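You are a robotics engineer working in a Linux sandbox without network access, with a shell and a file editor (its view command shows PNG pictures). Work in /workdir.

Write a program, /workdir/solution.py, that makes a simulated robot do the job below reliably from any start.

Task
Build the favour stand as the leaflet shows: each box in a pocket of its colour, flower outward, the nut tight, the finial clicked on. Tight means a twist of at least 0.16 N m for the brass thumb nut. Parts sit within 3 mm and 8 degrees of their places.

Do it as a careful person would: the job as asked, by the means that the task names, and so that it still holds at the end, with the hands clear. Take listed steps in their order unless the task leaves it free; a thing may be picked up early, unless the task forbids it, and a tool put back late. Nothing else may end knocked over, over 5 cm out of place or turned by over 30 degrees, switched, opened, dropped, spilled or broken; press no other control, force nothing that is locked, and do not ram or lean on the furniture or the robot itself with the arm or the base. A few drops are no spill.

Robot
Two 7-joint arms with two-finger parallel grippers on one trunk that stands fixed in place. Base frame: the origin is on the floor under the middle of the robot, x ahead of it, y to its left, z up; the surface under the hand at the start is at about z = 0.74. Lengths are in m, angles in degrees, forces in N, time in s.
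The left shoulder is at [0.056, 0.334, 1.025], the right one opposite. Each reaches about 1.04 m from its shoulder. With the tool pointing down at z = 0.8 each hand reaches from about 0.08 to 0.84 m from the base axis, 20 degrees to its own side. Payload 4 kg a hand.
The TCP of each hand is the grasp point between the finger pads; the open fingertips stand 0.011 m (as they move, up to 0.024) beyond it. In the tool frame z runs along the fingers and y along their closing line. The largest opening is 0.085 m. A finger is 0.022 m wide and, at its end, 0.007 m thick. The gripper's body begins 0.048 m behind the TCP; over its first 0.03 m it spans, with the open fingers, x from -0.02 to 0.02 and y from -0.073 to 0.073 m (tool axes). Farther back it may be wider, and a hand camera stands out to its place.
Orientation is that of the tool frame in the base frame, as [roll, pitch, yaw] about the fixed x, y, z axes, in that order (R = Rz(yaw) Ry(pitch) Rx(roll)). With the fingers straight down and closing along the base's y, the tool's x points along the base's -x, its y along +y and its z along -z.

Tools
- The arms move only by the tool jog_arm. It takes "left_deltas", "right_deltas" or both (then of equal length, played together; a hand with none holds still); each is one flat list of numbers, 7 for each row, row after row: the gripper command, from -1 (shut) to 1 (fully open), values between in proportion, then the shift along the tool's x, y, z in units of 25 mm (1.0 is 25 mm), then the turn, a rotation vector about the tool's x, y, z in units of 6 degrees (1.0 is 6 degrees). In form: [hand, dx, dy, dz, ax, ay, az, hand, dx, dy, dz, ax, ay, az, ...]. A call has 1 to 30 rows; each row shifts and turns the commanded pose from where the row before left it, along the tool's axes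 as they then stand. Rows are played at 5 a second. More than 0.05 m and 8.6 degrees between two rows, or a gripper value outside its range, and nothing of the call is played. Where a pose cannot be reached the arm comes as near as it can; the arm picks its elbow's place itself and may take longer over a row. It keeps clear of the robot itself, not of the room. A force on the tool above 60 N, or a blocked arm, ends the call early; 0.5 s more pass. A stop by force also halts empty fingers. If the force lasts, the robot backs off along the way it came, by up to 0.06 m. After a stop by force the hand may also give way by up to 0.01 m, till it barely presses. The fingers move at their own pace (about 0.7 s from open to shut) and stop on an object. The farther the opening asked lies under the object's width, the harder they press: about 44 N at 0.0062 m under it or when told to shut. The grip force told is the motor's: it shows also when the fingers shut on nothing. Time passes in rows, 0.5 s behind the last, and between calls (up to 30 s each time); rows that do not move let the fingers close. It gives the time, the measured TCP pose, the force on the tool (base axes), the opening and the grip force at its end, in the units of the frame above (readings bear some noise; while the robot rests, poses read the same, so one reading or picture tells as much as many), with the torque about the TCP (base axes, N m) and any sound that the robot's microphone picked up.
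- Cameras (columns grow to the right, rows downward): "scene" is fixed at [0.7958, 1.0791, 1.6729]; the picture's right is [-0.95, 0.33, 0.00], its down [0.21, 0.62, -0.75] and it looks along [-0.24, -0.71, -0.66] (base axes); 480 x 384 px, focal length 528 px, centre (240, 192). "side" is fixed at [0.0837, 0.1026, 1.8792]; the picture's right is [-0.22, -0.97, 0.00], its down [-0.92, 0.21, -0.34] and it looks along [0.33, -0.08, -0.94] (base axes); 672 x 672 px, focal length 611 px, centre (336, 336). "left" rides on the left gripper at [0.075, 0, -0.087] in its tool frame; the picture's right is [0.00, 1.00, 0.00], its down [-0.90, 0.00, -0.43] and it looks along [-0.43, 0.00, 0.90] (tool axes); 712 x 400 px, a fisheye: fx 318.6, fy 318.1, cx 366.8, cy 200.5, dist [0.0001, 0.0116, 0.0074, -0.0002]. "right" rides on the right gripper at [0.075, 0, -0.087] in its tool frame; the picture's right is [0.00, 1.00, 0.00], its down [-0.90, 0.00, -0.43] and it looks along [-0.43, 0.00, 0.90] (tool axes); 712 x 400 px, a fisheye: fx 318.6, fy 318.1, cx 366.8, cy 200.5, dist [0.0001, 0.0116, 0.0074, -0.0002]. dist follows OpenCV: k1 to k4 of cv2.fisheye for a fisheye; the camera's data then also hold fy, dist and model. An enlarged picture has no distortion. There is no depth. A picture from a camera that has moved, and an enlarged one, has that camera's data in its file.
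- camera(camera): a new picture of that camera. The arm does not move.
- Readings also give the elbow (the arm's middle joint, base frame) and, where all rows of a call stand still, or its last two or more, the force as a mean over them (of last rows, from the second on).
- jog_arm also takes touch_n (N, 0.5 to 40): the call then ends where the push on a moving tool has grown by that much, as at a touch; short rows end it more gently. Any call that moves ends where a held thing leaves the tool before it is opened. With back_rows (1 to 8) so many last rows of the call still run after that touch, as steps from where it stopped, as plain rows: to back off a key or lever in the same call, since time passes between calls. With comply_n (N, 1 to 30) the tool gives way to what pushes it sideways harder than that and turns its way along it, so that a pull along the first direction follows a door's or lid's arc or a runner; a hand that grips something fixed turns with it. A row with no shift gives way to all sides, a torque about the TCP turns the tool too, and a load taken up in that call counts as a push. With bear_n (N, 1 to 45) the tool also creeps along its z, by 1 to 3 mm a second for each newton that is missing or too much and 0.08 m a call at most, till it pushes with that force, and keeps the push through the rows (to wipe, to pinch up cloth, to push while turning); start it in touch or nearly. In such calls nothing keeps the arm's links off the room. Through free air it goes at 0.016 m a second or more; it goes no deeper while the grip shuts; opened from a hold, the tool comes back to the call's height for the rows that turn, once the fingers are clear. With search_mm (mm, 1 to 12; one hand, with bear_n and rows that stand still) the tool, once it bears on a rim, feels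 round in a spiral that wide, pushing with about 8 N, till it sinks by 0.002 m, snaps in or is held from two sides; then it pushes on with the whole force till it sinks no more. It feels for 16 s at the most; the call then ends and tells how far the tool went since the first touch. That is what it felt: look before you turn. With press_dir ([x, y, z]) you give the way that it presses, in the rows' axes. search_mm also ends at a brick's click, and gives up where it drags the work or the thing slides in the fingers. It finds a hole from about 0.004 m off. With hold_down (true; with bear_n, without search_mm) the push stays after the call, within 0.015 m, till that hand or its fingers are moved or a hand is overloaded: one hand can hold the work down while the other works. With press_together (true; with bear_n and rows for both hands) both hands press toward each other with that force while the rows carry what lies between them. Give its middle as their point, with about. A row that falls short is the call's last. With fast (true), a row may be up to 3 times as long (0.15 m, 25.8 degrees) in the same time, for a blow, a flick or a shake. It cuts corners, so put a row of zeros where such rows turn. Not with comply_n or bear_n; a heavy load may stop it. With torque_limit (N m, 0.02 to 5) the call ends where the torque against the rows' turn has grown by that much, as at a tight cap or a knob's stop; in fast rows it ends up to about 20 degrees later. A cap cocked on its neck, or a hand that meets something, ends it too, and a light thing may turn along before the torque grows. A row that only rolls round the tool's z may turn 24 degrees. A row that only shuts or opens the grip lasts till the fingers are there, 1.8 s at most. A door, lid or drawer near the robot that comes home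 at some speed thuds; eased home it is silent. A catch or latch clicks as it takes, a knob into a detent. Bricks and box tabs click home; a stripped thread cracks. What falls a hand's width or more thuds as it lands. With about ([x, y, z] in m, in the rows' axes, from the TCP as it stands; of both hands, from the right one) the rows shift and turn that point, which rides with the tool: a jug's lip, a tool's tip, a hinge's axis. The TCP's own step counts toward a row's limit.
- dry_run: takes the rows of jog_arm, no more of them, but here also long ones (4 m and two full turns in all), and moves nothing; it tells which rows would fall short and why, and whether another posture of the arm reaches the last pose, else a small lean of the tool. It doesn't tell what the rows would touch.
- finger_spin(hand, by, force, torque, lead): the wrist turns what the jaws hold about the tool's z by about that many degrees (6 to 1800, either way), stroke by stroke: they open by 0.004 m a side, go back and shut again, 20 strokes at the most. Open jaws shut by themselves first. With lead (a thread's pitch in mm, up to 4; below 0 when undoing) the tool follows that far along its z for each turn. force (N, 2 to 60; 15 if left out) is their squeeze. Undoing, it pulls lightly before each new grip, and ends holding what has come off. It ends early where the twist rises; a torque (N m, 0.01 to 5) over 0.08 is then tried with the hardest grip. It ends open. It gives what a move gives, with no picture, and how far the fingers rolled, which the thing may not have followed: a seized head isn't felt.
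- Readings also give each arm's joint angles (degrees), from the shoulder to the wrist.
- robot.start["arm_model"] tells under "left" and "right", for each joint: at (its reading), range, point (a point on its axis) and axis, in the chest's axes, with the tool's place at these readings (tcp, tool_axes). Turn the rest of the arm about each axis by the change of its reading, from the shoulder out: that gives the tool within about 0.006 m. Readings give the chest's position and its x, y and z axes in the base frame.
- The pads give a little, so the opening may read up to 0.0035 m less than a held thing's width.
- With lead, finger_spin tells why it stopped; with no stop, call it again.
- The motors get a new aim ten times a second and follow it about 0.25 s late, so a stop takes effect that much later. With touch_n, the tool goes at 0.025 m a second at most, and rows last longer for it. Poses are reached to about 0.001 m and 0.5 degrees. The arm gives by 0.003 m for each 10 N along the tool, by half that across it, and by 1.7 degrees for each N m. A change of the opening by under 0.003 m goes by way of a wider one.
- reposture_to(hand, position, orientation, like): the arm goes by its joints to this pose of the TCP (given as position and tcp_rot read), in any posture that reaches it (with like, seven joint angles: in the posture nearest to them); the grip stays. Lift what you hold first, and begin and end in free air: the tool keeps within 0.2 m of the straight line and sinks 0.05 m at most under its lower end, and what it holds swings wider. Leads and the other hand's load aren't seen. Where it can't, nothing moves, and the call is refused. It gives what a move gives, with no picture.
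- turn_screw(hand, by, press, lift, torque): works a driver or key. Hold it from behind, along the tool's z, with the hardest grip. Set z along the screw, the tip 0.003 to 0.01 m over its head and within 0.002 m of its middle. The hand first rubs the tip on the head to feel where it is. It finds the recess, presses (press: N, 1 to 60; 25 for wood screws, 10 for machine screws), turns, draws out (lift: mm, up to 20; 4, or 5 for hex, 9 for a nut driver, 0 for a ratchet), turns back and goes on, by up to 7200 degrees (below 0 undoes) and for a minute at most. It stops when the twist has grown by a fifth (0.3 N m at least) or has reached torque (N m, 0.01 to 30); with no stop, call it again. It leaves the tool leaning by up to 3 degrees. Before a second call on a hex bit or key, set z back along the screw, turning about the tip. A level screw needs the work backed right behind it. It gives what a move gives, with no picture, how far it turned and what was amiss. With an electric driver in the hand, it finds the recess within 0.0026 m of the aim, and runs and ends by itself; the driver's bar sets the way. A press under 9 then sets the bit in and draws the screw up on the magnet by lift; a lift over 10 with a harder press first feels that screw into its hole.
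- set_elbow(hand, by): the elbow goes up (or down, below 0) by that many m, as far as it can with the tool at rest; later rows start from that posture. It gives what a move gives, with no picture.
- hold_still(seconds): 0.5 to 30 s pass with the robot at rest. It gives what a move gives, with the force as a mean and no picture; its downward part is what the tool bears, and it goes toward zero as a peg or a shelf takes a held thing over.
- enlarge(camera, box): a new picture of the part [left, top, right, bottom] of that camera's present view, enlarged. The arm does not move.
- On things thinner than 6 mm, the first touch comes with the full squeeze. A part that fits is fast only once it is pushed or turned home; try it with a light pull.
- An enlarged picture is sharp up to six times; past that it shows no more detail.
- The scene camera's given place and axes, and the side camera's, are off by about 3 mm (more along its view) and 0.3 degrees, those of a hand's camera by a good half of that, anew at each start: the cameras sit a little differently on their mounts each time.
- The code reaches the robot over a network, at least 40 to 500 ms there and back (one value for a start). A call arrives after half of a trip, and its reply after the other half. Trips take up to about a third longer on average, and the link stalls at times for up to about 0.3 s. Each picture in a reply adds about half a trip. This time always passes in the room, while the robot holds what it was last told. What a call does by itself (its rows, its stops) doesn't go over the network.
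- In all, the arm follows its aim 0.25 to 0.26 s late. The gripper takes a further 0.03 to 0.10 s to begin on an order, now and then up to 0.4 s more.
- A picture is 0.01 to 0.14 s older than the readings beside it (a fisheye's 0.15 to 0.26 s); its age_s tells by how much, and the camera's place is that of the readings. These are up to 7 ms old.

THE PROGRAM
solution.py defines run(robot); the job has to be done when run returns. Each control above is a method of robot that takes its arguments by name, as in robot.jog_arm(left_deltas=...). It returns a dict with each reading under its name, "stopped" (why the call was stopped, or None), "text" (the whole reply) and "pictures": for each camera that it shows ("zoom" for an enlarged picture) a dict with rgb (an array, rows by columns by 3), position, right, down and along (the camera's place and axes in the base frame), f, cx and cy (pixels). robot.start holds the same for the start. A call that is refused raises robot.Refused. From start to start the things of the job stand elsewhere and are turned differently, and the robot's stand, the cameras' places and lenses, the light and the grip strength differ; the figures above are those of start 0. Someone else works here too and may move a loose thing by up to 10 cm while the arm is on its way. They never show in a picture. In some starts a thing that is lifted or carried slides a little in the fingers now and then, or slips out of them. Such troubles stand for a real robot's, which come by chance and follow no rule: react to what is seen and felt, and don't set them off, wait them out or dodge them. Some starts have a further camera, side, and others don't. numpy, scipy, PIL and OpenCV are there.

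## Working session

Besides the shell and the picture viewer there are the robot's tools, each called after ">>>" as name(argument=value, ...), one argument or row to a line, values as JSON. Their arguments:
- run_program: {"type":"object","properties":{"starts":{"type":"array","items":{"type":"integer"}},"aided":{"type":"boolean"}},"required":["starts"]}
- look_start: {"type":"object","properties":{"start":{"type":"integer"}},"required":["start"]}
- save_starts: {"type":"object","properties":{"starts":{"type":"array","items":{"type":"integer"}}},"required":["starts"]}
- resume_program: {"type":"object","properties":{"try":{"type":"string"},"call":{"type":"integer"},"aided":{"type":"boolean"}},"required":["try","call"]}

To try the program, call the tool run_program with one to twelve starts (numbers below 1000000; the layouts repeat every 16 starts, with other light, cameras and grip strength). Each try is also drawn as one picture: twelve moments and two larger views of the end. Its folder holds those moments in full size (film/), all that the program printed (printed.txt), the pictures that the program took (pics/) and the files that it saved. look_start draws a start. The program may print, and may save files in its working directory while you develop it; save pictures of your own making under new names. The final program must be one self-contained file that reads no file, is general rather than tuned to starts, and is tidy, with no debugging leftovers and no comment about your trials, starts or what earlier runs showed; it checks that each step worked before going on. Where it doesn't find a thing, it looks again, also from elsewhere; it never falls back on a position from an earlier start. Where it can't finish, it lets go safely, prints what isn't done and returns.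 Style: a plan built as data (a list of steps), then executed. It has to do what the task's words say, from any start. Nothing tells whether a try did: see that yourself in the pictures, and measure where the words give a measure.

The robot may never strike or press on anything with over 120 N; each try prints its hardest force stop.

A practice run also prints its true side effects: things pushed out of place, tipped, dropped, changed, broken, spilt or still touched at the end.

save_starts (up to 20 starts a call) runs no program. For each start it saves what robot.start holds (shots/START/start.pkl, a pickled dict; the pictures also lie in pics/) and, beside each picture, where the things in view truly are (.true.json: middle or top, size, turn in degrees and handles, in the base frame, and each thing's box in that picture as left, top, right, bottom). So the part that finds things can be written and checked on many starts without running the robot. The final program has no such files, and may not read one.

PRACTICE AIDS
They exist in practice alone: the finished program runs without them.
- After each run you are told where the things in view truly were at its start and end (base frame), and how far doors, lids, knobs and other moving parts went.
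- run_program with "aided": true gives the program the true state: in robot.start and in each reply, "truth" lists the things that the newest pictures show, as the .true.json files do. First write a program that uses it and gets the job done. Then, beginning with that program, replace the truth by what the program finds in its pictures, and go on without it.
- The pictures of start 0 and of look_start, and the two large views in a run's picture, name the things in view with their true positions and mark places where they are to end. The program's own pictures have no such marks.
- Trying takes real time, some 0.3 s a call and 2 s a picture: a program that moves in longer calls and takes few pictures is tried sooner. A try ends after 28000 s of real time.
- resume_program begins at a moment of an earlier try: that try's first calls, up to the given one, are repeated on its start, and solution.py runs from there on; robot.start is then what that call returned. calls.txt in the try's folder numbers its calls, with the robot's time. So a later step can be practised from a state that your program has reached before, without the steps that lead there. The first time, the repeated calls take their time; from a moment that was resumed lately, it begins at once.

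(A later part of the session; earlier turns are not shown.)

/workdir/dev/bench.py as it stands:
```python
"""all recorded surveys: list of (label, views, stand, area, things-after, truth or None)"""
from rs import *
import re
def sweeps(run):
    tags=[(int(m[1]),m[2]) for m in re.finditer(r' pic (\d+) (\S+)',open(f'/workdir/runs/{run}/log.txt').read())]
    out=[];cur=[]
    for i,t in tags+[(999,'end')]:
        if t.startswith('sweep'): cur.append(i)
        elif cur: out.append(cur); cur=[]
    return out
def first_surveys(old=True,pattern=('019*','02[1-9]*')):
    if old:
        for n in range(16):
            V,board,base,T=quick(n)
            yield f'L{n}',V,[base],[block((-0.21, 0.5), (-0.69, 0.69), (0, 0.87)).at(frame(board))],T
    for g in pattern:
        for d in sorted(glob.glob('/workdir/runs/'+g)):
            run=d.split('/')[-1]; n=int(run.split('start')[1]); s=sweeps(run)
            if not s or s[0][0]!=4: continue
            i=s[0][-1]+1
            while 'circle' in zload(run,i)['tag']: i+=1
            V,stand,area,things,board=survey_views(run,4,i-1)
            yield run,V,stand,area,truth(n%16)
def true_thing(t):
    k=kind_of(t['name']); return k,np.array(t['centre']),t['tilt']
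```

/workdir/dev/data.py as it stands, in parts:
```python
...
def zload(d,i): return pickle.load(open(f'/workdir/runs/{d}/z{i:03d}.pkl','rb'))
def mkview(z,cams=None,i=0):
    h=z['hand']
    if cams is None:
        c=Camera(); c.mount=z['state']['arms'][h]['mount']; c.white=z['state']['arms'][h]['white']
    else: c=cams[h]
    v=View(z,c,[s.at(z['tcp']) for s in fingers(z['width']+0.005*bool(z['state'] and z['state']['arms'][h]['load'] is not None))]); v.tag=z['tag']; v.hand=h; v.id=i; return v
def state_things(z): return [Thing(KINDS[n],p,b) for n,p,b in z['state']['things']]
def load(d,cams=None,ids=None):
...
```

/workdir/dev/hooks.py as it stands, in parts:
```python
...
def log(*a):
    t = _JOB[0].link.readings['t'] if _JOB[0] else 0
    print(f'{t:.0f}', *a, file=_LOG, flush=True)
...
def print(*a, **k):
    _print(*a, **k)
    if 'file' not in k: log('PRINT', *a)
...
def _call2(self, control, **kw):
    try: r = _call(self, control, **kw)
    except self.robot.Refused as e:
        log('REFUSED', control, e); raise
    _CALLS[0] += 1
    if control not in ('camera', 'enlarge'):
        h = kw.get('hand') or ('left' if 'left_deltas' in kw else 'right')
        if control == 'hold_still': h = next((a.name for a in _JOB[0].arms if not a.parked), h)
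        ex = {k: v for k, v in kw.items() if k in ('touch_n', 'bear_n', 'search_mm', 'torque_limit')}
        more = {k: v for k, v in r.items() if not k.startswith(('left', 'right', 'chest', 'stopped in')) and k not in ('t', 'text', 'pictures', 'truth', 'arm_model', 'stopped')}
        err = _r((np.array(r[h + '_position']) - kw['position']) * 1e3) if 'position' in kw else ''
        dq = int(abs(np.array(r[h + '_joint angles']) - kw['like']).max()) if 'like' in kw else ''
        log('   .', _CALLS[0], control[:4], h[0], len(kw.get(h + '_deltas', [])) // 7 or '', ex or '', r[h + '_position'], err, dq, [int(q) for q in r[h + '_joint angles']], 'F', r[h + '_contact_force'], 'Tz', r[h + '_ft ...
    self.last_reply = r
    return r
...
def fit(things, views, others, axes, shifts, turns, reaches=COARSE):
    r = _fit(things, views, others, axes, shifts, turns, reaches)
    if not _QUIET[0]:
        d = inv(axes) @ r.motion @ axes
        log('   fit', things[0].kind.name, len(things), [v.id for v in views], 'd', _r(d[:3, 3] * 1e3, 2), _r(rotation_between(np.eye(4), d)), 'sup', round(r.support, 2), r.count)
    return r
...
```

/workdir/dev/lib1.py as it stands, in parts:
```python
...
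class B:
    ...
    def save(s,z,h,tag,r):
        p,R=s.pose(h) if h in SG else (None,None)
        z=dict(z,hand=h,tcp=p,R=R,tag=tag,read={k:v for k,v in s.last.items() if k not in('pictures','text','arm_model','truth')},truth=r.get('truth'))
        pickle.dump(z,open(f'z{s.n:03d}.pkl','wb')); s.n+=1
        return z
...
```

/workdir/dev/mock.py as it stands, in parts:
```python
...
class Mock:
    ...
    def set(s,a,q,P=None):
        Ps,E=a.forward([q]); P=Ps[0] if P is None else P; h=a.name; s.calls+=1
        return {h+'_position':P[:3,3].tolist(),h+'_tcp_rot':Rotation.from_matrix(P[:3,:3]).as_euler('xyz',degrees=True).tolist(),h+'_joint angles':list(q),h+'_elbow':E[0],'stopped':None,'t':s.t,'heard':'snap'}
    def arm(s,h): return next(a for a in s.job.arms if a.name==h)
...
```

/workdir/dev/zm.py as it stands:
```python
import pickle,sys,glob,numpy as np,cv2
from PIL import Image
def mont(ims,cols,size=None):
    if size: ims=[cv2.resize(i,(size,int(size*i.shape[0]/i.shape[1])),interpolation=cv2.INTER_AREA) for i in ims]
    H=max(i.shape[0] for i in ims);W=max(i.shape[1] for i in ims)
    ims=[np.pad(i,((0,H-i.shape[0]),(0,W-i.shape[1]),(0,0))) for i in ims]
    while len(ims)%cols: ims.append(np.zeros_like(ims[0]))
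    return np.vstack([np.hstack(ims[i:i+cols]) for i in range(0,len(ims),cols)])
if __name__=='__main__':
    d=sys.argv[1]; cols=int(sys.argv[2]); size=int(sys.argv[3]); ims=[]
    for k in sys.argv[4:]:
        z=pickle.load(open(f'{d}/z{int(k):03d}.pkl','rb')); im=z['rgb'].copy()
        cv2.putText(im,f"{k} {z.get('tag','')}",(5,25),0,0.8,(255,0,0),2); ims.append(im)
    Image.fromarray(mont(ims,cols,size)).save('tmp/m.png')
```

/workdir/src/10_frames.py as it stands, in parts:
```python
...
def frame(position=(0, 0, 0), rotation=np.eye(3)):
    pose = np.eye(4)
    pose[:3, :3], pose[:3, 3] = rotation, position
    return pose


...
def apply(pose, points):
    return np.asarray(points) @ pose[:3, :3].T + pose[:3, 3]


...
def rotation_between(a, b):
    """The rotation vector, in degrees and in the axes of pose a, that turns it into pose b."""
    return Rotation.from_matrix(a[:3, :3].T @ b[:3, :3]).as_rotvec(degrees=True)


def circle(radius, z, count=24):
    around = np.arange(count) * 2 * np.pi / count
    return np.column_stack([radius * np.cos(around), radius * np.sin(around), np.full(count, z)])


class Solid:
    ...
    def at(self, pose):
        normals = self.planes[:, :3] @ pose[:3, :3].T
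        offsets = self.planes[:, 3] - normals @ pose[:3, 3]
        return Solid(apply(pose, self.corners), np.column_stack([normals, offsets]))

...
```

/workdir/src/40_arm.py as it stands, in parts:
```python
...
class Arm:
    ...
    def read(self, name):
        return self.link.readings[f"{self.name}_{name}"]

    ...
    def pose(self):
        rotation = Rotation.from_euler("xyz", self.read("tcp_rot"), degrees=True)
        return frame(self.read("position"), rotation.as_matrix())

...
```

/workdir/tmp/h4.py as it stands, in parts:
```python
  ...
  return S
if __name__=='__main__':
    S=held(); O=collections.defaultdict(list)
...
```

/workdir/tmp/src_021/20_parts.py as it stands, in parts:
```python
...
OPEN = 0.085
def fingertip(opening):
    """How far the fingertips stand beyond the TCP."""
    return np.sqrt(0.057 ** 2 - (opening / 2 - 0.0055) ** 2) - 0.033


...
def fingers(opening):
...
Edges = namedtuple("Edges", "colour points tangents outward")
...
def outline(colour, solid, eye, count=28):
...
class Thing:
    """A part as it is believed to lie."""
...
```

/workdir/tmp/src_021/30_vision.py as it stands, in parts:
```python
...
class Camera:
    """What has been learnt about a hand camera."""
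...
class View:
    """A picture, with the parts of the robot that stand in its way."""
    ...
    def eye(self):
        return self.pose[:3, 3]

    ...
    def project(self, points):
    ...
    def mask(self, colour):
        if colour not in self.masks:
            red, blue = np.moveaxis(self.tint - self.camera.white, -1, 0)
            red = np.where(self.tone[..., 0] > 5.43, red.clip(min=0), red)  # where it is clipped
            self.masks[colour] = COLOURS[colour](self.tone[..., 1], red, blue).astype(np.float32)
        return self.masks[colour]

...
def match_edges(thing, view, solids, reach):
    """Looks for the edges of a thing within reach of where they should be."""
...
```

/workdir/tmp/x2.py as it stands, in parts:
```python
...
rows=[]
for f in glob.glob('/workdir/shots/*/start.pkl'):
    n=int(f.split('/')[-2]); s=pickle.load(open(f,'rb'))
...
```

View /workdir/tmp/m.png

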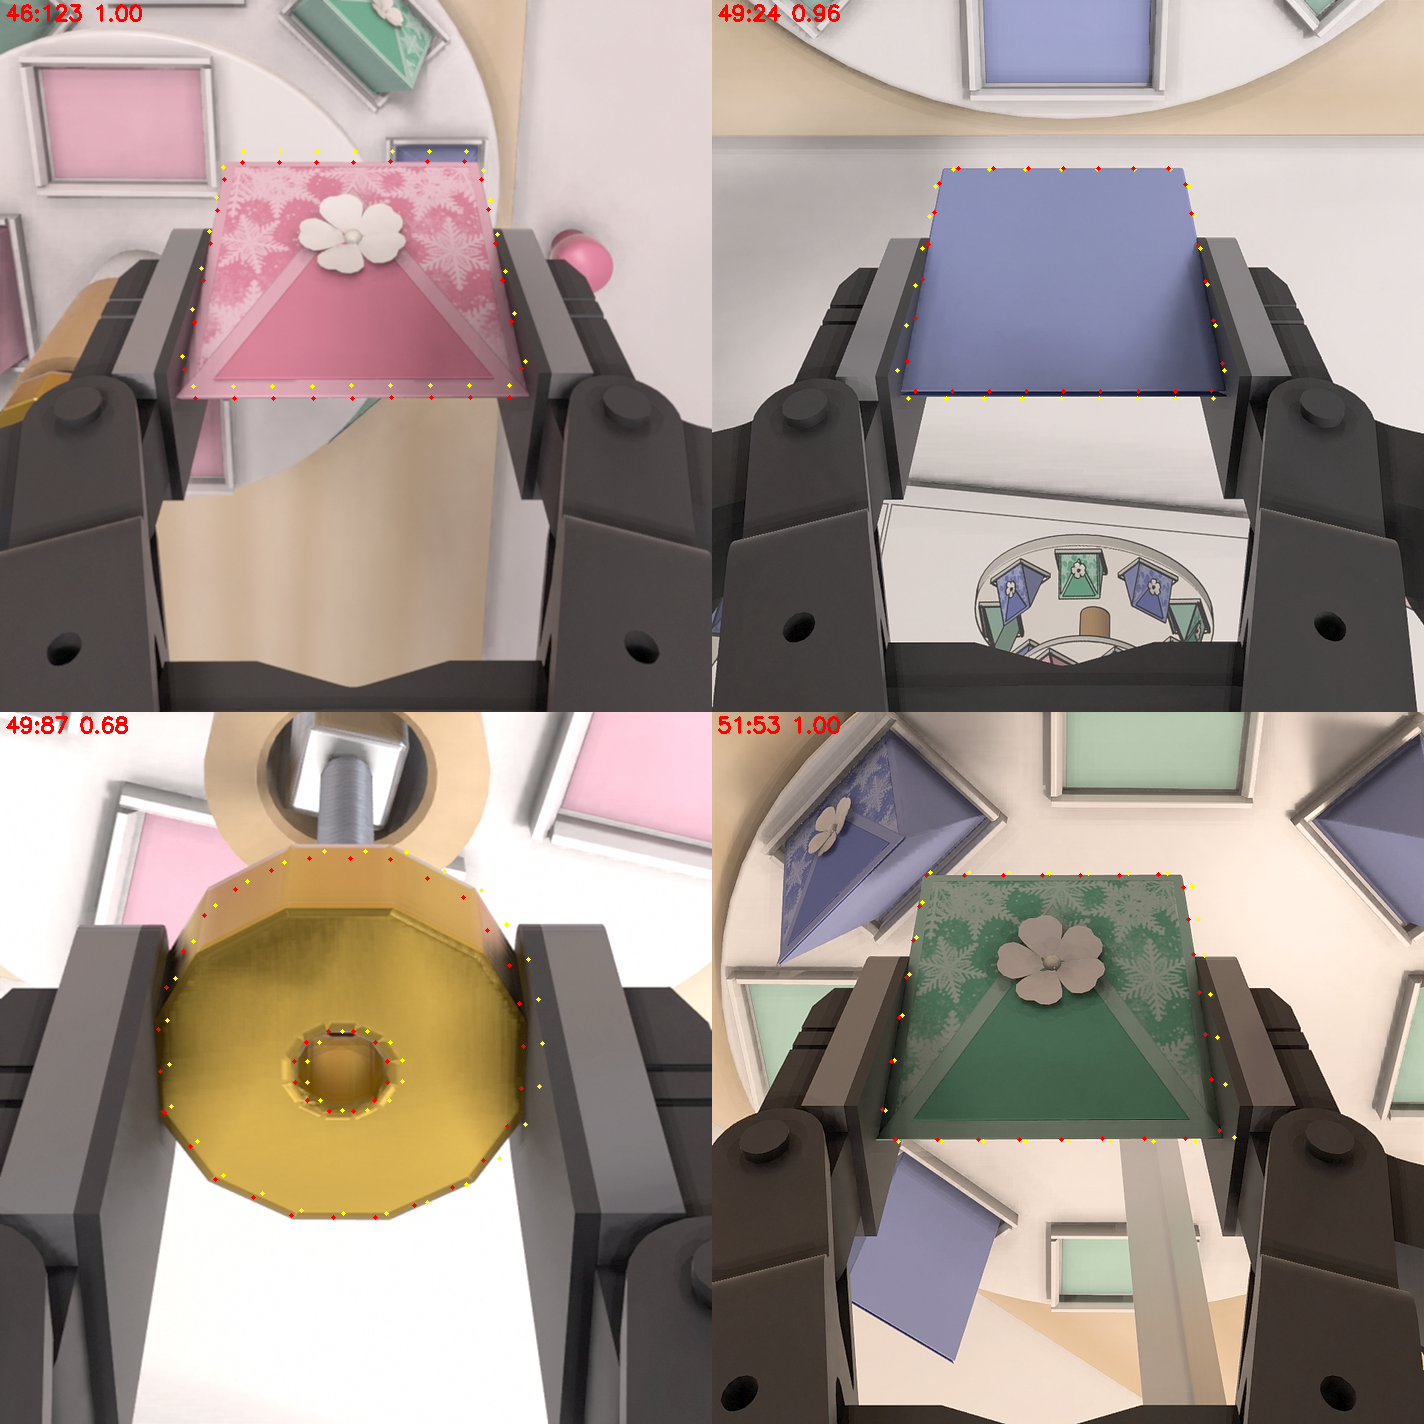

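```bash
cd /workdir; for d in runs/019* runs/02*; do echo -n "${d: -11} "; grep -m1 FOUND $d/log.txt | grep -o 'nut\[[^]]*\]t[0-9.]*' | tr '\n' ' '; grep -E "fit nut" $d/log.txt | head -2 | sed 's/.*fit nut 1//' | tr '\n' ' '; echo; done; grep -h -A9 "hand nut" runs/019*/log.txt runs/02*/log.txt | grep -E "hand nut|LOWER" | cut -c1-100; grep -H "hand nut" runs/01[5-9]*/log.txt runs/02*/log.txt | sed -E 's#runs/([^/]*)/.*hand nut ([0-9]+).*#\1:\2#' | tr '\n' ' '
```

```text
019_start34 nut[0.2544, -0.3285, 0.7452]t0.0  [74] d [2.33, -0.36, 0.13] [0.1, 0.8, 10.8] sup 1.0 28  [74] d [0.06, -0.01, 0.01] [0.0, 0.0, 0.2] sup 1.0 28 
019_start36 nut[0.5066, -0.441, 0.7533]t0.0  [74] d [-0.42, -0.88, -0.6] [-0.3, -0.1, 1.3] sup 0.89 28  [74] d [0.01, 0.14, -0.03] [0.0, 0.0, -0.2] sup 0.92 28 
019_start37 nut[0.4683, -0.4945, 0.7491]t5.8  [61] d [0.21, -0.59, -2.62] [-1.6, 0.0, -9.4] sup 1.0 28  [61] d [-0.01, 0.31, 0.04] [0.0, 0.0, -0.1] sup 1.0 28 
019_start38 nut[0.4928, -0.4312, 0.7451]t0.0  [65] d [0.3, -4.3, -2.17] [14.3, -2.7, -4.3] sup 0.89 28  [65] d [0.15, 0.6, -0.01] [0.0, -0.0, -3.7] sup 0.59 28 
019_start39 nut[0.5079, -0.4634, 0.7559]t1.9  [61] d [0.07, -1.4, -1.21] [1.6, -0.6, -0.6] sup 0.89 28  [61] d [-0.18, -0.77, 0.12] [-0.0, 0.0, 0.7] sup 0.93 28 
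019_start40 nut[0.3484, -0.2914, 0.7482]t4.4  [82] d [-0.52, 0.45, -1.89] [-3.9, -2.4, 7.4] sup 0.9 28  [82] d [-0.8, 0.24, 0.09] [0.0, 0.0, -0.9] sup 0.93 28 
020_start38  [203] d [-0.21, 0.79, 3.18] [-0.6, 0.6, -2.1] sup 1.0 23 
021_start32 nut[0.5471, -0.4292, 0.7555]t30.5  [87] d [0.17, -1.11, -0.06] [-0.8, 0.2, 8.4] sup 0.92 36  [87] d [0.04, -0.03, 0.05] [-0.0, -0.0, 0.2] sup 0.89 36 
021_start41 nut[0.3816, -0.2826, 0.7562]t8.1  [66] d [0.41, -1.82, -2.08] [3.7, 6.1, 2.4] sup 0.92 36  [66] d [0.07, -0.07, 0.06] [-0.0, -0.0, 0.1] sup 0.97 36 
021_start42 nut[0.2906, -0.305, 0.7533]t0.0  [61] d [0.12, -0.35, -0.4] [0.4, 0.9, 9.9] sup 1.0 36  [61] d [0.04, -0.04, -0.01] [0.0, 0.0, 0.2] sup 1.0 36 
021_start43 nut[0.3918, -0.2666, 0.7533]t180.0 
021_start44 nut[0.4679, -0.4492, 0.7533]t0.0 
021_start45 nut[0.7242, -0.3368, 0.7452]t0.0  [132] d [0.46, -0.62, -0.02] [-0.9, -0.2, 2.6] sup 0.92 36  [132] d [0.02, -0.0, 0.07] [-0.0, -0.0, 0.2] sup 0.9 36 
021_start46 nut[0.2733, -0.5459, 0.7498]t29.4 
021_start47 nut[0.5578, -0.4607, 0.7452]t180.0 
026_start46 nut[0.2729, -0.5453, 0.751]t29.3  [111] d [2.69, 0.16, -0.86] [1.7, 1.0, 3.8] sup 1.0 36  [114] d [0.71, -0.52, -0.64] [0.0, 0.1, 0.1] sup 1.0 24 
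026_start49 nut[0.5161, -0.4787, 0.7533]t0.0  [85] d [-0.47, -0.62, -1.1] [-1.7, 0.4, 0.5] sup 0.96 36  [85] d [-0.02, -0.61, 0.1] [-0.0, -0.0, 0.0] sup 0.94 36 
026_start51 nut[0.4106, -0.2451, 0.7564]t2.9  [84] d [0.02, 1.63, -0.21] [6.7, -2.4, -7.7] sup 0.93 36  [84] d [-0.3, 1.4, 0.06] [0.0, 0.0, 0.4] sup 0.96 36 
579    hand nut 76 [1.0, -0.2, 0.1] [-0.2, -7.3, -0.2] sup 1.0
590 LOWER cpu 0.0 False err [1.6, -1.21, 5.44]
591    hand nut 78 [-0.4, 0.4, 0.4] [-0.1, 0.1, 0.3] sup 1.0
601 LOWER cpu 0.0 True err [1.45, -1.02, 4.47]
555    hand nut 76 [-0.5, 2.0, -0.2] [0.6, -1.1, 0.3] sup 0.94
565 LOWER cpu 0.0 True err [0.68, -2.76, 1.23]
583    hand nut 77 [0.4, 0.2, -1.4] [-0.2, -4.1, 0.2] sup 1.0
594 LOWER cpu 0.0 True err [0.48, -1.47, 0.73]
533    hand nut 69 [-9.9, 0.8, 0.5] [0.0, 26.9, 1.7] sup 0.9
536    hand nut 70 [7.9, -0.4, -0.2] [-0.0, -15.6, 1.8] sup 0.96
608    hand nut 86 [-0.3, 1.3, -1.2] [0.7, -1.1, 0.1] sup 0.9
617 LOWER cpu 0.0 True err [1.58, 1.89, 1.97]
490    hand nut 63 [-0.3, 1.2, -3.2] [0.3, -0.4, 0.8] sup 0.92
500 LOWER cpu 0.0 True err [0.84, -1.63, 3.2]
715    hand nut 84 [-0.2, -0.5, -1.0] [0.2, -2.6, 0.2] sup 0.93
727 LOWER cpu 0.0 True err [0.99, -1.43, 1.11]
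610    hand nut 89 [-0.6, 0.4, -1.0] [0.3, -0.3, 0.1] sup 0.88
621 LOWER cpu 0.0 True err [1.88, -0.79, 1.79]
615    hand nut 68 [-0.4, -0.0, -1.3] [-0.2, 1.1, -0.1] sup 0.96
629 LOWER cpu 0.0 True err [3.08, -1.91, 1.08]
506    hand nut 63 [0.3, 0.4, -0.6] [0.1, -2.5, -0.0] sup 0.95
515 LOWER cpu 0.0 True err [0.5, -2.09, 0.57]
971    hand nut 134 [-0.1, 0.6, -1.2] [0.2, -0.9, 0.7] sup 0.86
978 LOWER cpu 0.0 True err [1.73, -1.26, 1.47]
789    hand nut 113 [-1.4, 1.5, -0.8] [0.6, -1.3, 0.4] sup 0.9
799 LOWER cpu 0.0 True err [-0.15, -1.33, -0.58]
650    hand nut 87 [-1.7, -1.1, 2.8] [-0.1, -3.6, 0.0] sup 0.68
672 LOWER cpu 0.0 False err [3.33, -0.14, 16.73]
674    hand nut 89 [-0.1, 0.2, 0.3] [-0.2, -1.3, -0.5] sup 0.69
694 LOWER cpu 0.0 True err [-7.82, -10.27, -4.38]
780    hand nut 106 [-1.9, 0.8, 1.9] [0.6, -2.1, -0.1] sup 0.82
792 LOWER cpu 0.0 True err [1.1, -0.66, -4.94]
549    hand nut 86 [-2.3, 0.3, 0.8] [0.6, -3.5, -1.1] sup 0.74
561 LOWER cpu 0.0 True err [0.21, 4.73, -1.45]
017_start1:205 019_start34:76 019_start34:78 019_start36:76 019_start37:77 019_start38:69 019_start38:70 019_start38:86 019_start39:63 019_start40:84 021_start32:89 021_start41:68 021_start42:63 021_start45:134 026_start46:113 026_start49:87 026_start49:89 026_start49:106 026_start51:86 
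```

```bash
cd /workdir; cat > tmp/b1.py <<'E'
from bench import *
for run in ('026_start49','026_start51','026_start46'):
    L=open(f'/workdir/runs/{run}/log.txt').read(); last=None; print(run)
    for i,tag in re.findall(r'pic (\d+) (\S+)',L):
        z=zload(run,int(i))
        if not z['state'] or not z['state']['things']: continue
        b=state_things(z)[0]; T=[x for x in z['truth'] or [] if 'base' in x['name']]
        if T: c=np.array(T[0]['centre'])
        e=((b.pose[:3,3]-c)[:2]*1e3).round(1)
        if last is None or norm(e-last)>0.25: print(f' {i}{z["hand"][0]}{e}',end=''); last=e
    print(c,b.pose[2,3])
    for h,a in z['state']['arms'].items(): print('  ',h,(a['mount'][:3,3]*1e3).round(1),rotation_between(np.eye(4),a['mount']).round(2))
    print('  ',re.findall(r'pic (\d+) \S+circle',L))
E
dev/py tmp/b1.py; grep -E "fit base" runs/026_start49/log.txt | cut -c1-100 | head -30
```

```text
026_start49
 16r[ 0.4 -0.4] 22l[-0.4 -1.2] 24l[ 0.  -0.4] 28l[-0.2 -1. ] 36r[-0.1 -0.6] 50l[-0.4 -1.2] 60l[-0.4 -0.8] 73r[-2.5 -0.4] 82r[-1.8 -0.5] 87r[-1.8 -0.2] 89r[-1.6 -0.4] 103r[-2.3 -0.8] 120l[-2.8 -1.3][ 0.415 -0.06   0.838] 0.748321229602877
   left [ 0.9  0.6 -2.9] [ 0.08 -0.05 -0.  ]
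   right [ 0.9  1.5 -0.2] [-0.06 -0.08  0.1 ]
   []
026_start51
 16r[ 0.8 -1. ] 22l[ 0.2 -0.6] 24l[ 0.3 -0.3] 28l[ 0.6 -1. ] 32r[0.5 0.6] 36l[ 1.3 -0.2] 51l[ 0.  -0.5] 53l[ 1.3 -1.4] 57r[0.  0.4] 65l[ 0.7 -0. ] 70r[ 0.2 -1.4] 79r[-0.2  0.2] 81r[ 0.2 -0.8] 86r[ 1.  -0.4] 89r[ 0.9 -0.8] 96r[ 0.4 -0.8] 100r[ 0.2 -1. ] 104l[ 1.3 -3.1] 109l[ 1.7 -2. ][ 0.515 -0.06   0.838] 0.7489028656632664
   left [1.1 1.1 2.7] [-0.14  0.09 -0.  ]
   right [ 0.3 -0.4  2. ] [ 0.12 -0.27 -0.1 ]
   []
026_start46
 16r[0.2 1.5] 22l[-1.  0.] 24l[-0.4 -0.3] 39l[-1.1  0.3] 41l[-0.9  0.1] 45l[-0.8 -0.2] 60r[-1.1  0.4] 64r[-1.  -0.1] 68r[-0.9 -0.4] 76l[-0.6 -0. ] 80r[ 0.3 -0.3] 96r[-1.2 -0.2] 113r[-2.7  0.8] 116r[-1.8  1.8] 119r[-2.4  1. ] 123r[-1.9 -0.3] 127r[-1.8  0.7] 131l[-1.9  1.9] 136r[-2.   0.9][ 0.465 -0.11   0.838] 0.7496391511357595
   left [-0.3  0.5 -2.6] [ 0.13 -0.19  0.03]
   right [0.3 2.5 1.2] [0.05 0.16 0.05]
   []
63    fit base 1 [4, 5, 6, 7, 8, 9, 10, 11, 12, 13, 14, 15] d [-0.59, -0.44, -1.48] [0.0, -0.0, 0.2]
146    fit base 1 [23] d [0.48, 0.75, -0.0] [-0.0, 0.0, -0.0] sup 1.0 64
189    fit base 2 [27] d [-0.21, -0.52, -0.0] [-0.0, -0.0, 0.0] sup 0.96 86
219    fit base 3 [31] d [0.08, 0.2, 0.0] [-0.0, -0.0, -0.2] sup 1.0 6
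269    fit base 4 [35] d [0.08, 0.34, -0.0] [-0.0, 0.0, -0.0] sup 1.0 68
336    fit base 4 [38, 39, 40, 41, 42, 43, 44, 45, 46, 47, 48, 49] d [-0.31, -0.55, -0.0] [0.0, 0.0,
371    fit base 4 [51] d [-0.13, -0.1, 0.0] [-0.0, 0.0, -0.0] sup 0.96 82
405    fit base 5 [55] d [0.07, 0.32, -0.0] [-0.0, 0.0, -0.1] sup 0.98 49
438    fit base 6 [59] d [0.04, 0.14, 0.0] [-0.0, -0.0, 0.2] sup 0.84 70
470    fit base 7 [63] d [-0.11, -0.03, -0.0] [0.0, 0.0, -0.1] sup 0.92 47
498    fit base 8 [67] d [0.0, 0.02, 0.0] [0.0, 0.0, -0.2] sup 0.88 74
538    fit base 9 [72] d [-1.98, 0.39, 0.0] [0.0, -0.0, -0.6] sup 0.93 45
569    fit base 10 [76] d [-0.0, 0.0, 0.0] [-0.0, 0.0, -0.0] sup 0.0 0
621    fit base 11 [81] d [0.75, -0.05, -0.0] [-0.0, 0.0, 0.2] sup 0.94 44
650    fit base 12 [86] d [0.01, 0.33, 0.0] [-0.0, 0.0, -0.0] sup 0.87 113
674    fit base 12 [88] d [0.11, -0.26, 0.0] [-0.0, 0.0, -0.0] sup 0.85 115
754    fit base 12 [91, 92, 93, 94, 95, 96, 97, 98, 99, 100, 101, 102] d [0.16, -0.43, 0.0] [-0.0, -
780    fit base 12 [105] d [-0.19, -0.0, -0.0] [0.0, -0.0, 0.5] sup 0.83 75
847    fit base 12 [108, 109, 110, 111, 112, 113, 114, 115, 116, 117, 118, 119] d [0.4, -0.37, 0.0] 
904    fit base 11 [108, 109, 110, 111, 112, 113, 114, 115, 116, 117, 118, 119, 120, 121, 122, 123, 
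969    fit base 11 [120, 121, 122, 123, 124, 125, 126, 127, 128, 129, 130, 131, 132, 133, 134, 135, 
1036    fit base 11 [143, 144, 145, 146, 147, 148, 149, 150, 151, 152, 153, 154] d [0.47, 0.14, 0.0]
1096    fit base 11 [143, 144, 145, 146, 147, 148, 149, 150, 151, 152, 153, 154, 155, 156, 157, 158,
1159    fit base 11 [155, 156, 157, 158, 159, 160, 161, 162, 163, 164, 165, 166, 167, 168, 169, 170,
```

```bash
cd /workdir; cat > tmp/g1.py <<'E'
from bench import *
from PIL import Image
from zm import mont
ims=[]
for run,i in (('026_start49',5),('026_start49',12)):
    z=zload(run,i); v=mkview(z,i=i); print(z['hand'],z['width'],z['f'],z['cx'],z['cy'])
    c=v.project(apply(z['tcp'],[0,0,-0.02])); x0,y0=int(c[0]-200),200
    sc=4; im=cv2.resize(z['rgb'][y0:400,x0:x0+400],None,fx=sc,fy=sc,interpolation=cv2.INTER_CUBIC); im=(255*(im/255.)**0.6).astype(np.uint8)
    for s in fingers(z['width'])[:2]+fingers(z['width'])[3:5]:
        e=outline('',s.at(z['tcp']),v.eye,60)
        for q in (v.project(e.points)+0.5-[x0,y0])*sc-0.5: cv2.circle(im,tuple(q.round().astype(int)),2,(255,0,0),-1)
    ims.append(im)
Image.fromarray(np.vstack(ims)).save('/workdir/tmp/m.png')
E
dev/py tmp/g1.py
```

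```text
left 0.085 318.6 366.8 200.5
right 0.085 318.6 366.8 200.5
```

View /workdir/tmp/m.png

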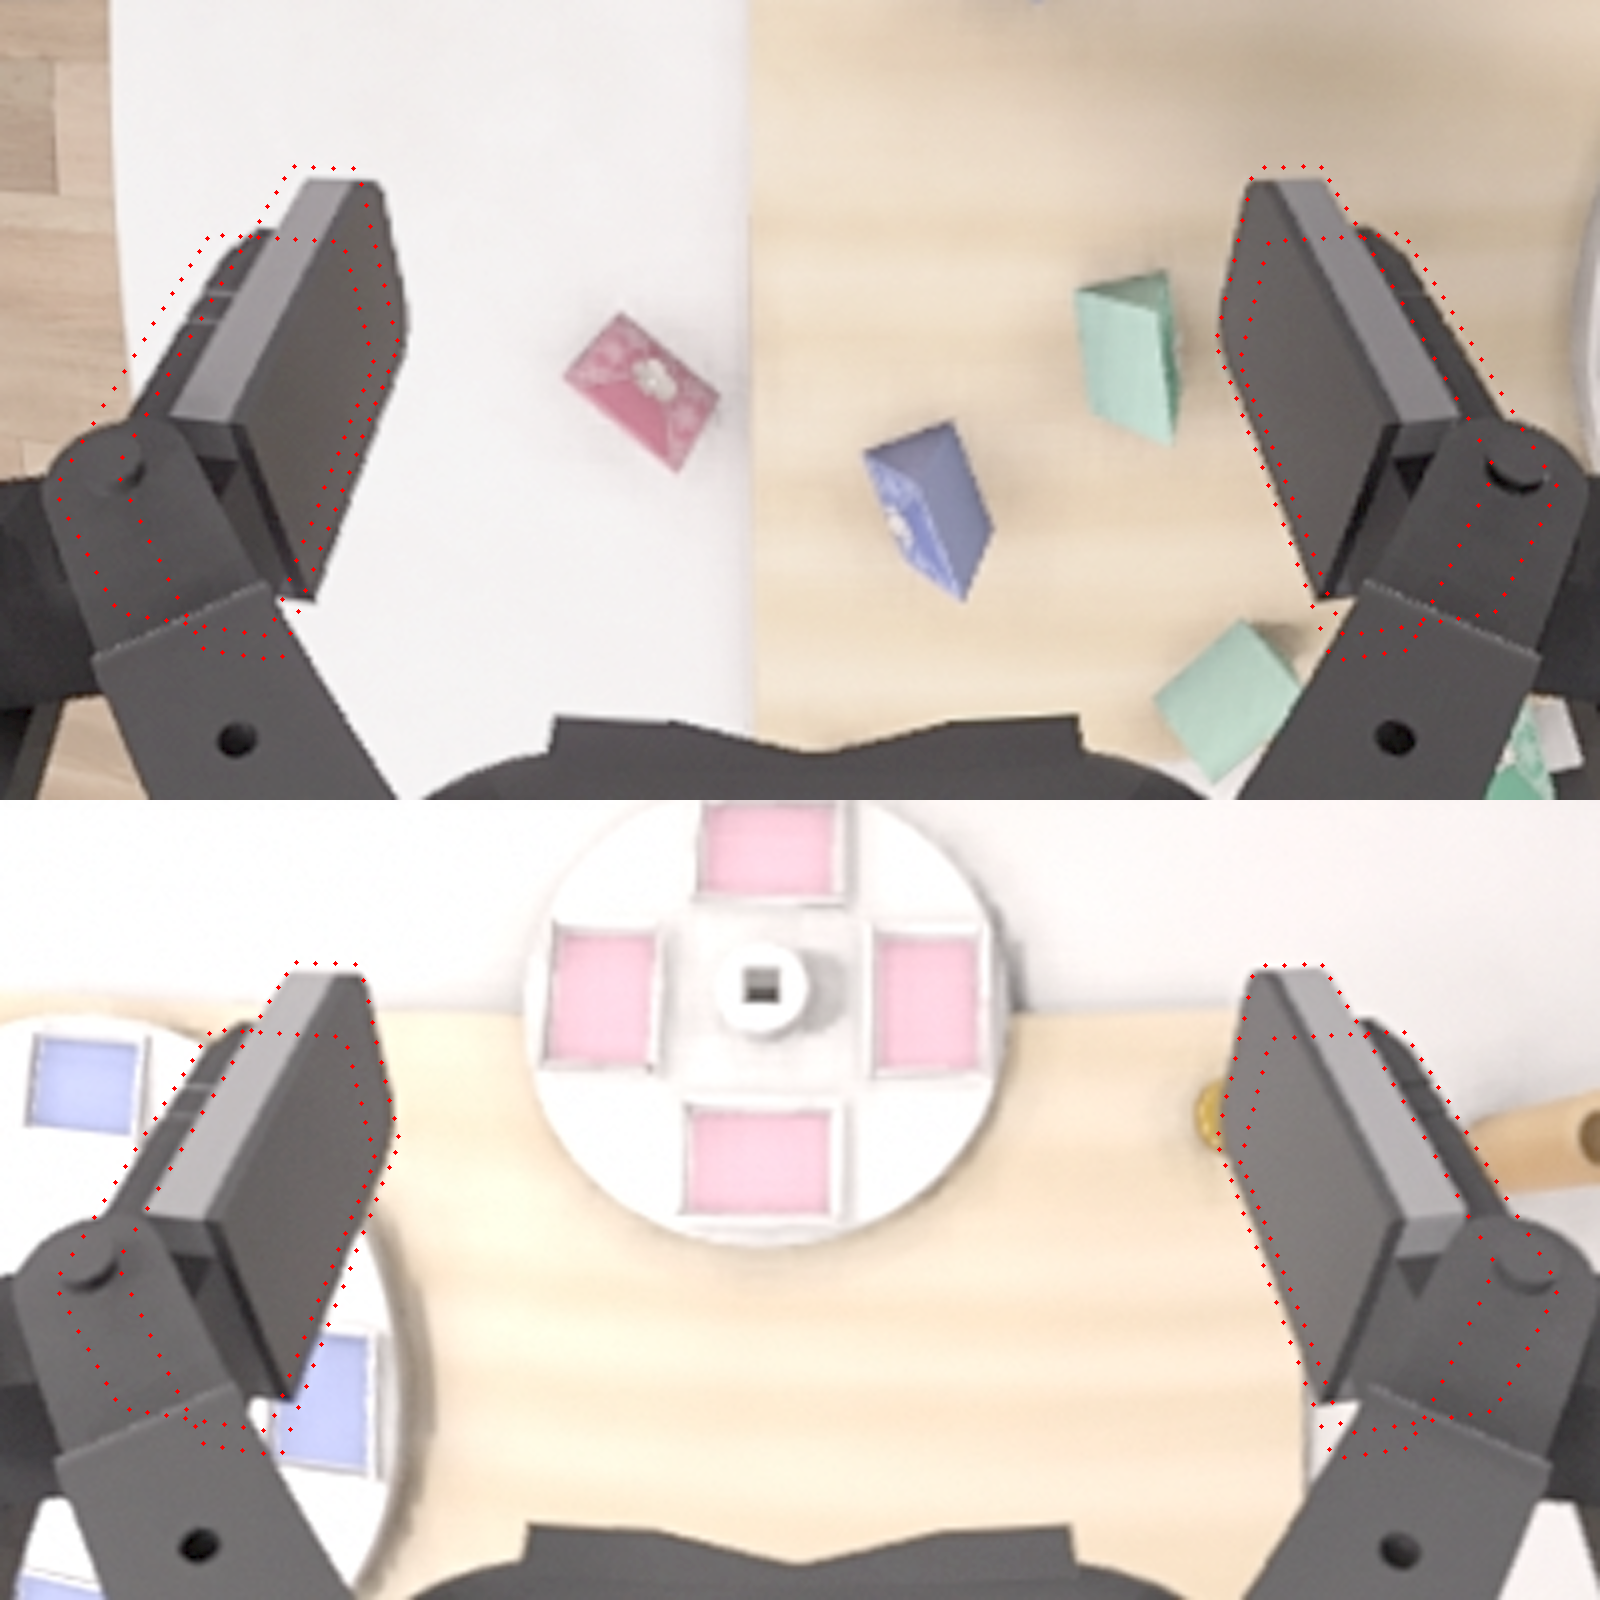

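```bash
cd /workdir; cat > tmp/g2.py <<'E'
from bench import *
np.set_printoptions(precision=4,suppress=True,linewidth=200)
for i in (5,16,17,24,87,90):
    z=zload('026_start49',i); v=mkview(z); L=inv(z['tcp'])@v.given
    print(i,z['hand'],L[:3,3],L[:3,2],L[:3,0],z['f'],z['cx'],z['cy'],z['rgb'].shape)
E
dev/py tmp/g2.py; ls shots | wc -l
```

```text
5 left [ 0.075   0.0006 -0.0869] [-0.4306  0.0026  0.9025] [-0.0001  1.     -0.0029] 318.6 366.8 200.5 (400, 712, 3)
16 right [ 0.0743  0.0001 -0.0868] [-0.4305 -0.0026  0.9026] [-0.0019  1.      0.002 ] 712.4 353.5 563.4 (712, 712, 3)
17 right [ 0.0751  0.0001 -0.0872] [-0.4326  0.0011  0.9016] [ 0.0003  1.     -0.0011] 713.0 351.6 563.9 (712, 712, 3)
24 left [ 0.0749 -0.0003 -0.0868] [-0.4293 -0.0017  0.9032] [-0.0005  1.      0.0016] 753.2 351.5 163.7 (712, 712, 3)
87 right [ 0.0748 -0.0009 -0.0866] [-0.4294 -0.0009  0.9031] [-0.0015  1.      0.0002] 1587.3 351.6 80.0 (712, 712, 3)
90 right [ 0.0749 -0.0004 -0.087 ] [-0.4285 -0.0016  0.9036] [-0.      1.      0.0018] 2127.7 362.0 392.0 (712, 712, 3)
112
```

```bash
cd /workdir; cat > tmp/g3.py <<'E'
from bench import *
np.set_printoptions(precision=2,suppress=True,linewidth=200)
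run='026_start49'; L=open(f'/workdir/runs/{run}/log.txt').read().split('\n')
lens=frame([0.075,0,-0.087],np.column_stack([[0,1,0],[-0.9026,0,-0.4305],[-0.4305,0,0.9026]]))
A=[];prev=None;D=[]
for k,l in enumerate(L):
    m=re.search(r'pic (\d+)',l)
    if not m: continue
    z=zload(run,int(m[1])); v=mkview(z); T=v.given@inv(lens)
    D.append([*(T-z['tcp'])[:3,3]*1e3,*rotation_between(z['tcp'],T)])
    r=re.search(r'repo \w +(\[.*?\]) (\[.*?\])',L[k-1])
    if r:
        read=np.array(eval(r[1])); cmd=read-np.array(eval(r[2]))/1e3
        A.append([*(read-cmd)*1e3,*(z['tcp'][:3,3]-cmd)*1e3,*(T[:3,3]-cmd)*1e3])
    if 70<int(m[1])<92: print(m[1],np.array(D[-1]),z['tcp'][:3,3]*1e3,T[:3,3]*1e3,z.get('age_s'))
A=np.array(A); D=np.array(D); print(len(A),A.mean(0),A.std(0)); print(np.corrcoef(A[:,0],A[:,6])[0,1],np.corrcoef(A[:,1],A[:,7])[0,1]); print(D.mean(0),D.std(0))
E
dev/py tmp/g3.py
```

```text
Traceback (most recent call last):
  File "/workdir/tmp/g3.py", line 9, in <module>
    z=zload(run,int(m[1])); v=mkview(z); T=v.given@inv(lens)
                              ~~~~~~^^^
  File "/workdir/dev/data.py", line 9, in mkview
    c=Camera(); c.mount=z['state']['arms'][h]['mount']; c.white=z['state']['arms'][h]['white']
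                        ~~~~~~~~~~^^^^^^^^
TypeError: 'NoneType' object is not subscriptable
```

```bash
cd /workdir; sed -i 's/    if not m: continue/    if not m or int(m[1])<2: continue/' tmp/g3.py; dev/py tmp/g3.py
```

```text
71 [-0.15 -0.42 -0.06 -0.12  0.11 -0.02] [ 471.4 -546.8  857. ] [ 471.25 -547.22  856.94] 0.197
72 [-0.37 -0.98  0.34  0.04 -0.14  0.13] [ 416.3  -70.  1021.7] [ 415.93  -70.98 1022.04] 0.21
73 [-0.48 -0.87  0.34  0.06 -0.14  0.11] [ 416.3  -70.  1021.7] [ 415.82  -70.87 1022.04] 0.222
74 [ 0.02 -0.66  0.04  0.11 -0.11  0.03] [ 421.7 -108.8  879.9] [ 421.72 -109.46  879.94] 0.217
75 [-0.07 -0.43 -0.12 -0.08 -0.07  0.03] [ 530.2 -348.   834.5] [ 530.13 -348.43  834.38] 0.217
76 [ 0.2  -0.98  0.28 -0.01 -0.09  0.21] [421.3 -70.  983.6] [421.5  -70.98 983.88] 0.191
77 [ 0.18 -0.85  0.08 -0.05 -0.07  0.26] [421.3 -70.  983.6] [421.48 -70.85 983.68] 0.2
78 [-0.15 -0.65 -0.19  0.1  -0.05  0.13] [452.2 -97.8 919. ] [452.05 -98.45 918.81] 0.204
79 [-0.2  -0.86 -0.22  0.09  0.05  0.1 ] [ 242.4 -457.4  837.9] [ 242.2  -458.26  837.68] 0.215
80 [-0.2  -0.74 -0.32  0.09  0.05  0.1 ] [ 242.4 -457.4  837.9] [ 242.2  -458.14  837.58] 0.213
81 [ 0.14 -0.85 -0.16  0.09 -0.08  0.08] [415.8 -67.1 986.1] [415.94 -67.95 985.94] 0.21
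82 [ 0.18 -0.83  0.14  0.09 -0.08  0.05] [415.8 -67.1 986.1] [415.98 -67.93 986.24] 0.204
83 [ 0.12 -1.03 -0.09  0.12 -0.05  0.12] [434.4 -96.8 945.2] [434.52 -97.83 945.11] 0.223
84 [-0.27 -0.7   0.11  0.06 -0.09  0.07] [ 515.2 -479.8  836.5] [ 514.93 -480.5   836.61] 0.222
85 [-0.27 -0.6   0.11  0.06 -0.09  0.07] [ 515.2 -479.8  836.5] [ 514.93 -480.4   836.61] 0.207
86 [ 0.28 -0.68 -0.38  0.02  0.06  0.03] [412.5 -59.9 975.7] [412.78 -60.58 975.32] 0.21
87 [ 0.39 -0.95 -0.49  0.01  0.07  0.09] [412.5 -59.9 975.7] [412.89 -60.85 975.21] 0.208
88 [ 0.06 -0.69  0.14  0.07  0.1   0.09] [411.6 -62.3 973.8] [411.66 -62.99 973.94] 0.216
89 [ 0.14 -0.7   0.03  0.07  0.11  0.09] [411.6 -62.3 973.8] [411.74 -63.   973.83] 0.198
90 [-0.01 -0.55 -0.13  0.1   0.13  0.  ] [408.8 -68.1 994.2] [408.79 -68.65 994.07] 0.218
91 [-0.28 -0.52 -0.04 -0.1  -0.07  0.01] [ 345.9 -500.4 1049.9] [ 345.62 -500.92 1049.86] 0.201
124 [ 0.02 -0.01 -0.02  0.02 -0.01 -0.02 -0.09 -0.71 -0.04] [0.3  0.33 0.29 0.3  0.33 0.29 0.3  0.32 0.31]
0.738299203321648 0.7165177570853001
[-0.08 -0.69 -0.03 -0.08 -0.03 -0.01] [0.21 0.23 0.22 0.09 0.08 0.06]
```

```bash
cd /workdir; cat > tmp/g3.py <<'E'
from bench import *
np.set_printoptions(precision=2,suppress=True,linewidth=200)
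lens=frame([0.075,0,-0.087],np.column_stack([[0,1,0],[-0.9026,0,-0.4305],[-0.4305,0,0.9026]]))
for run in ('026_start49','026_start51','026_start46','021_start42','021_start45'):
  D={'left':[],'right':[]}
  for f in sorted(glob.glob(f'/workdir/runs/{run}/z*.pkl'))[2:]:
    z=pickle.load(open(f,'rb')); T=frame(z['position'],np.column_stack([z[a] for a in ('right','down','along')])); C=z['tcp']@lens
    w=(T-C)[:3,3]*1e3; r=rotation_between(C,T)
    D[z['hand']].append([*w,*(w@z['tcp'][:3,:3]),*(C[:3,:3]@r),*r])
  for h,d in D.items():
    d=np.array(d); print(run[-2:],h[0],'world',d[:,:3].mean(0),d[:,:3].std(0),'tool',d[:,3:6].mean(0),d[:,3:6].std(0),'rot world',d[:,6:9].mean(0),d[:,6:9].std(0),'cam',d[:,9:].mean(0),d[:,9:].std(0))
E
dev/py tmp/g3.py
```

```text
49 l world [ 0.01 -0.52 -0.04] [0.19 0.24 0.25] tool [0.04 0.39 0.03] [0.31 0.32 0.26] rot world [-0.13  0.04 -0.02] [0.04 0.03 0.04] cam [-0.02  0.09  0.03] [0.08 0.08 0.05]
49 r world [ 0.01 -0.43 -0.05] [0.26 0.26 0.19] tool [-0.11  0.23 -0.03] [0.28 0.39 0.23] rot world [-0.13  0.06 -0.03] [0.04 0.04 0.05] cam [-0.04  0.06  0.03] [0.08 0.11 0.06]
51 l world [ 0.28 -0.55 -0.09] [0.19 0.15 0.26] tool [0.09 0.16 0.12] [0.36 0.52 0.25] rot world [-0.07 -0.03  0.01] [0.03 0.04 0.03] cam [ 0.03  0.02 -0.02] [0.05 0.07 0.04]
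51 r world [ 0.19 -0.45 -0.07] [0.18 0.15 0.17] tool [0.23 0.17 0.13] [0.25 0.36 0.18] rot world [-0.07 -0.04  0.01] [0.03 0.03 0.03] cam [ 0.05  0.02 -0.02] [0.05 0.05 0.04]
46 l world [-0.67 -0.2  -0.1 ] [0.22 0.19 0.29] tool [-0.39  0.19 -0.09] [0.46 0.35 0.37] rot world [-0.    0.01  0.  ] [0.04 0.05 0.03] cam [ 0.   -0.01 -0.  ] [0.05 0.04 0.03]
46 r world [-0.49 -0.25 -0.07] [0.25 0.28 0.2 ] tool [-0.35 -0.03 -0.1 ] [0.32 0.43 0.25] rot world [0.01 0.03 0.01] [0.03 0.03 0.04] cam [ 0.   -0.01 -0.01] [0.04 0.04 0.04]
42 l world [-0.6   0.16  0.05] [0.2  0.18 0.26] tool [-0.25  0.03 -0.17] [0.38 0.43 0.31] rot world [ 0.07 -0.04 -0.07] [0.04 0.05 0.04] cam [ 0.02 -0.05  0.06] [0.07 0.05 0.05]
42 r world [-0.36  0.06 -0.04] [0.23 0.39 0.22] tool [-0.05 -0.12 -0.04] [0.35 0.4  0.3 ] rot world [ 0.08 -0.02 -0.07] [0.07 0.05 0.04] cam [ 0.03 -0.02  0.07] [0.07 0.1  0.05]
45 l world [ 0.17  0.96 -0.28] [0.22 0.25 0.22] tool [-0.15 -0.56  0.25] [0.45 0.72 0.25] rot world [-0.02  0.05  0.1 ] [0.04 0.05 0.04] cam [-0.01  0.03 -0.1 ] [0.06 0.05 0.04]
45 r world [ 0.12  0.61 -0.24] [0.26 0.26 0.22] tool [ 0.14 -0.2   0.27] [0.38 0.54 0.26] rot world [-0.02  0.04  0.1 ] [0.03 0.07 0.03] cam [-0.01  0.01 -0.09] [0.08 0.06 0.04]
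```

```bash
cd /workdir; cat > tmp/g4.py <<'E'
from bench import *
np.set_printoptions(precision=2,suppress=True,linewidth=200)
class Pads(Kind):
    def __init__(s):
        super().__init__('pads','dark',fingers(OPEN)[:1])
    def edges(s,eye,h=0.0425,tip=fingertip(OPEN),f=0.011,b=-0.011,t=0.007):
        X,Y,Z=np.eye(3); rows=[]
        for sg in (1,-1):
            rows+=[((f,sg*(h+a),tip),Y,Z) for a in (0.002,0.003,0.004,0.005)]
            rows+=[((a,sg*h,tip),X,-sg*Y) for a in (-0.006,-0.002,0.002,0.006)]
            rows+=[((b,sg*h,tip-a),Z,-sg*Y) for a in (0.008,0.015,0.022,0.029)]
            rows+=[((f,sg*(h+t),tip-a),Z,sg*Y) for a in (0.002,0.003,0.004,0.005)]
        return [Edges('dark',*np.array(rows).transpose(1,0,2))]
PADS=Pads()
if __name__=='__main__':
    R=[];O=[]
    for d in sorted(glob.glob('/workdir/shots/*/start.pkl')):
        s=pickle.load(open(d,'rb'))
        for h in ('left','right'):
            tool=frame(s[h+'_position'],Rotation.from_euler('xyz',s[h+'_tcp_rot'],degrees=True).as_matrix())
            v=View(s['pictures'][h],Camera(),[]); v.given=inv(tool)@v.given
            r=fit([Thing(PADS,np.eye(4))],[v],[],np.eye(4),[0.003]*3,[0.001,0.001,0.2],(0.004,0.003,0.002,0.001,0.0005))
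            m=match_edges(Thing(PADS,r.motion),v,[],0.0005)
            R.append([*r.motion[:3,3]*1e3,rotation_between(np.eye(4),r.motion)[2],r.support,*v.given[:3,3]*1e3,s[h+'_gripper_width']*1e3]); 
            if len(m.offsets)==32: O.append(m.offsets*1e3)
    R=np.array(R); ok=R[:,4]>0.8; print(len(R),ok.sum(),np.percentile(R[:,4],[0,5,50])); print(R[ok].mean(0),R[ok].std(0)); O=np.array(O); print(np.median(O,0).reshape(8,4),O.std(0).reshape(8,4).mean(1))
E
dev/py tmp/g4.py
```

```text
224 222 [0.78 0.91 1.  ]
[ -0.55   0.03  -1.66  -0.     0.99  75.06   0.04 -86.85  85.22] [1.27 1.25 1.9  0.04 0.03 0.49 0.53 0.18 0.15]
[[-0.18 -0.14 -0.09 -0.09]
 [ 0.36  0.38  0.54  0.54]
 [-0.37 -0.37 -0.37 -0.37]
 [-0.03 -0.03 -0.03 -0.03]
 [-0.18 -0.14 -0.09 -0.09]
 [ 0.37  0.55  0.55  0.55]
 [-0.37 -0.37 -0.37 -0.37]
 [-0.05 -0.05 -0.05 -0.05]] [0.15 0.15 0.14 0.12 0.13 0.14 0.13 0.08]
```

```bash
cd /workdir; cat > tmp/g5.py <<'E'
from g4 import *
import functools
V=[]
for d in sorted(glob.glob('/workdir/shots/*/start.pkl')):
    s=pickle.load(open(d,'rb'))
    for h in ('left','right'):
        tool=frame(s[h+'_position'],Rotation.from_euler('xyz',s[h+'_tcp_rot'],degrees=True).as_matrix())
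        v=View(s['pictures'][h],Camera(),[]); v.given=inv(tool)@v.given; v.mask('dark'); v.tint=None; v.picture={k:x for k,x in v.picture.items() if k!='rgb'}; V.append(v)
        if len(V)>=150: break
    if len(V)>=150: break
def ev(p):
    PADS.edges=functools.partial(Pads.edges,PADS,h=p[0]/1e3,tip=p[1]/1e3,f=p[2]/1e3,b=p[3]/1e3,t=p[4]/1e3); R=[];O=[]
    for v in V:
        r=fit([Thing(PADS,np.eye(4))],[v],[],np.eye(4),[0.003]*3,[0.001,0.001,0.2],(0.004,0.003,0.002,0.001,0.0005))
        m=match_edges(Thing(PADS,r.motion),v,[],0.0005)
        if r.support>0.8: R.append(r.motion[:3,3]*1e3); O.append(m.offsets*1e3)
    R=np.array(R); O=np.median(O,0).reshape(2,4,4).mean((0,2)); return np.r_[R.mean(0)[[0,2]],O],R.std(0)
p=np.array([42.5,10.36,11,-11,7])
for it in range(2):
    r,sd=ev(p); print(p,r,sd); J=np.array([(ev(p+0.3*e)[0]-r)/0.3 for e in np.eye(5)]).T
    W=np.diag([1,1,3,3,3,3]); p=p-np.linalg.solve((W@J).T@(W@J)+0.05*np.eye(5),(W@J).T@(W@r))
print(p,*ev(p))
E
dev/py tmp/g5.py
```

```text
[ 42.5   10.36  11.   -11.     7.  ] [-0.55 -1.72 -0.13  0.48 -0.37 -0.04] [1.32 1.23 2.01]
[ 42.15  10.19   9.28 -11.83   8.07] [ 0.4  -0.51 -0.11 -0.06 -0.56 -0.12] [1.32 1.22 2.03]
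[ 42.89  10.94   8.65 -13.03   7.81] [ 0.15 -0.   -0.09  0.11 -0.56  0.03] [1.34 1.24 2.05]
```

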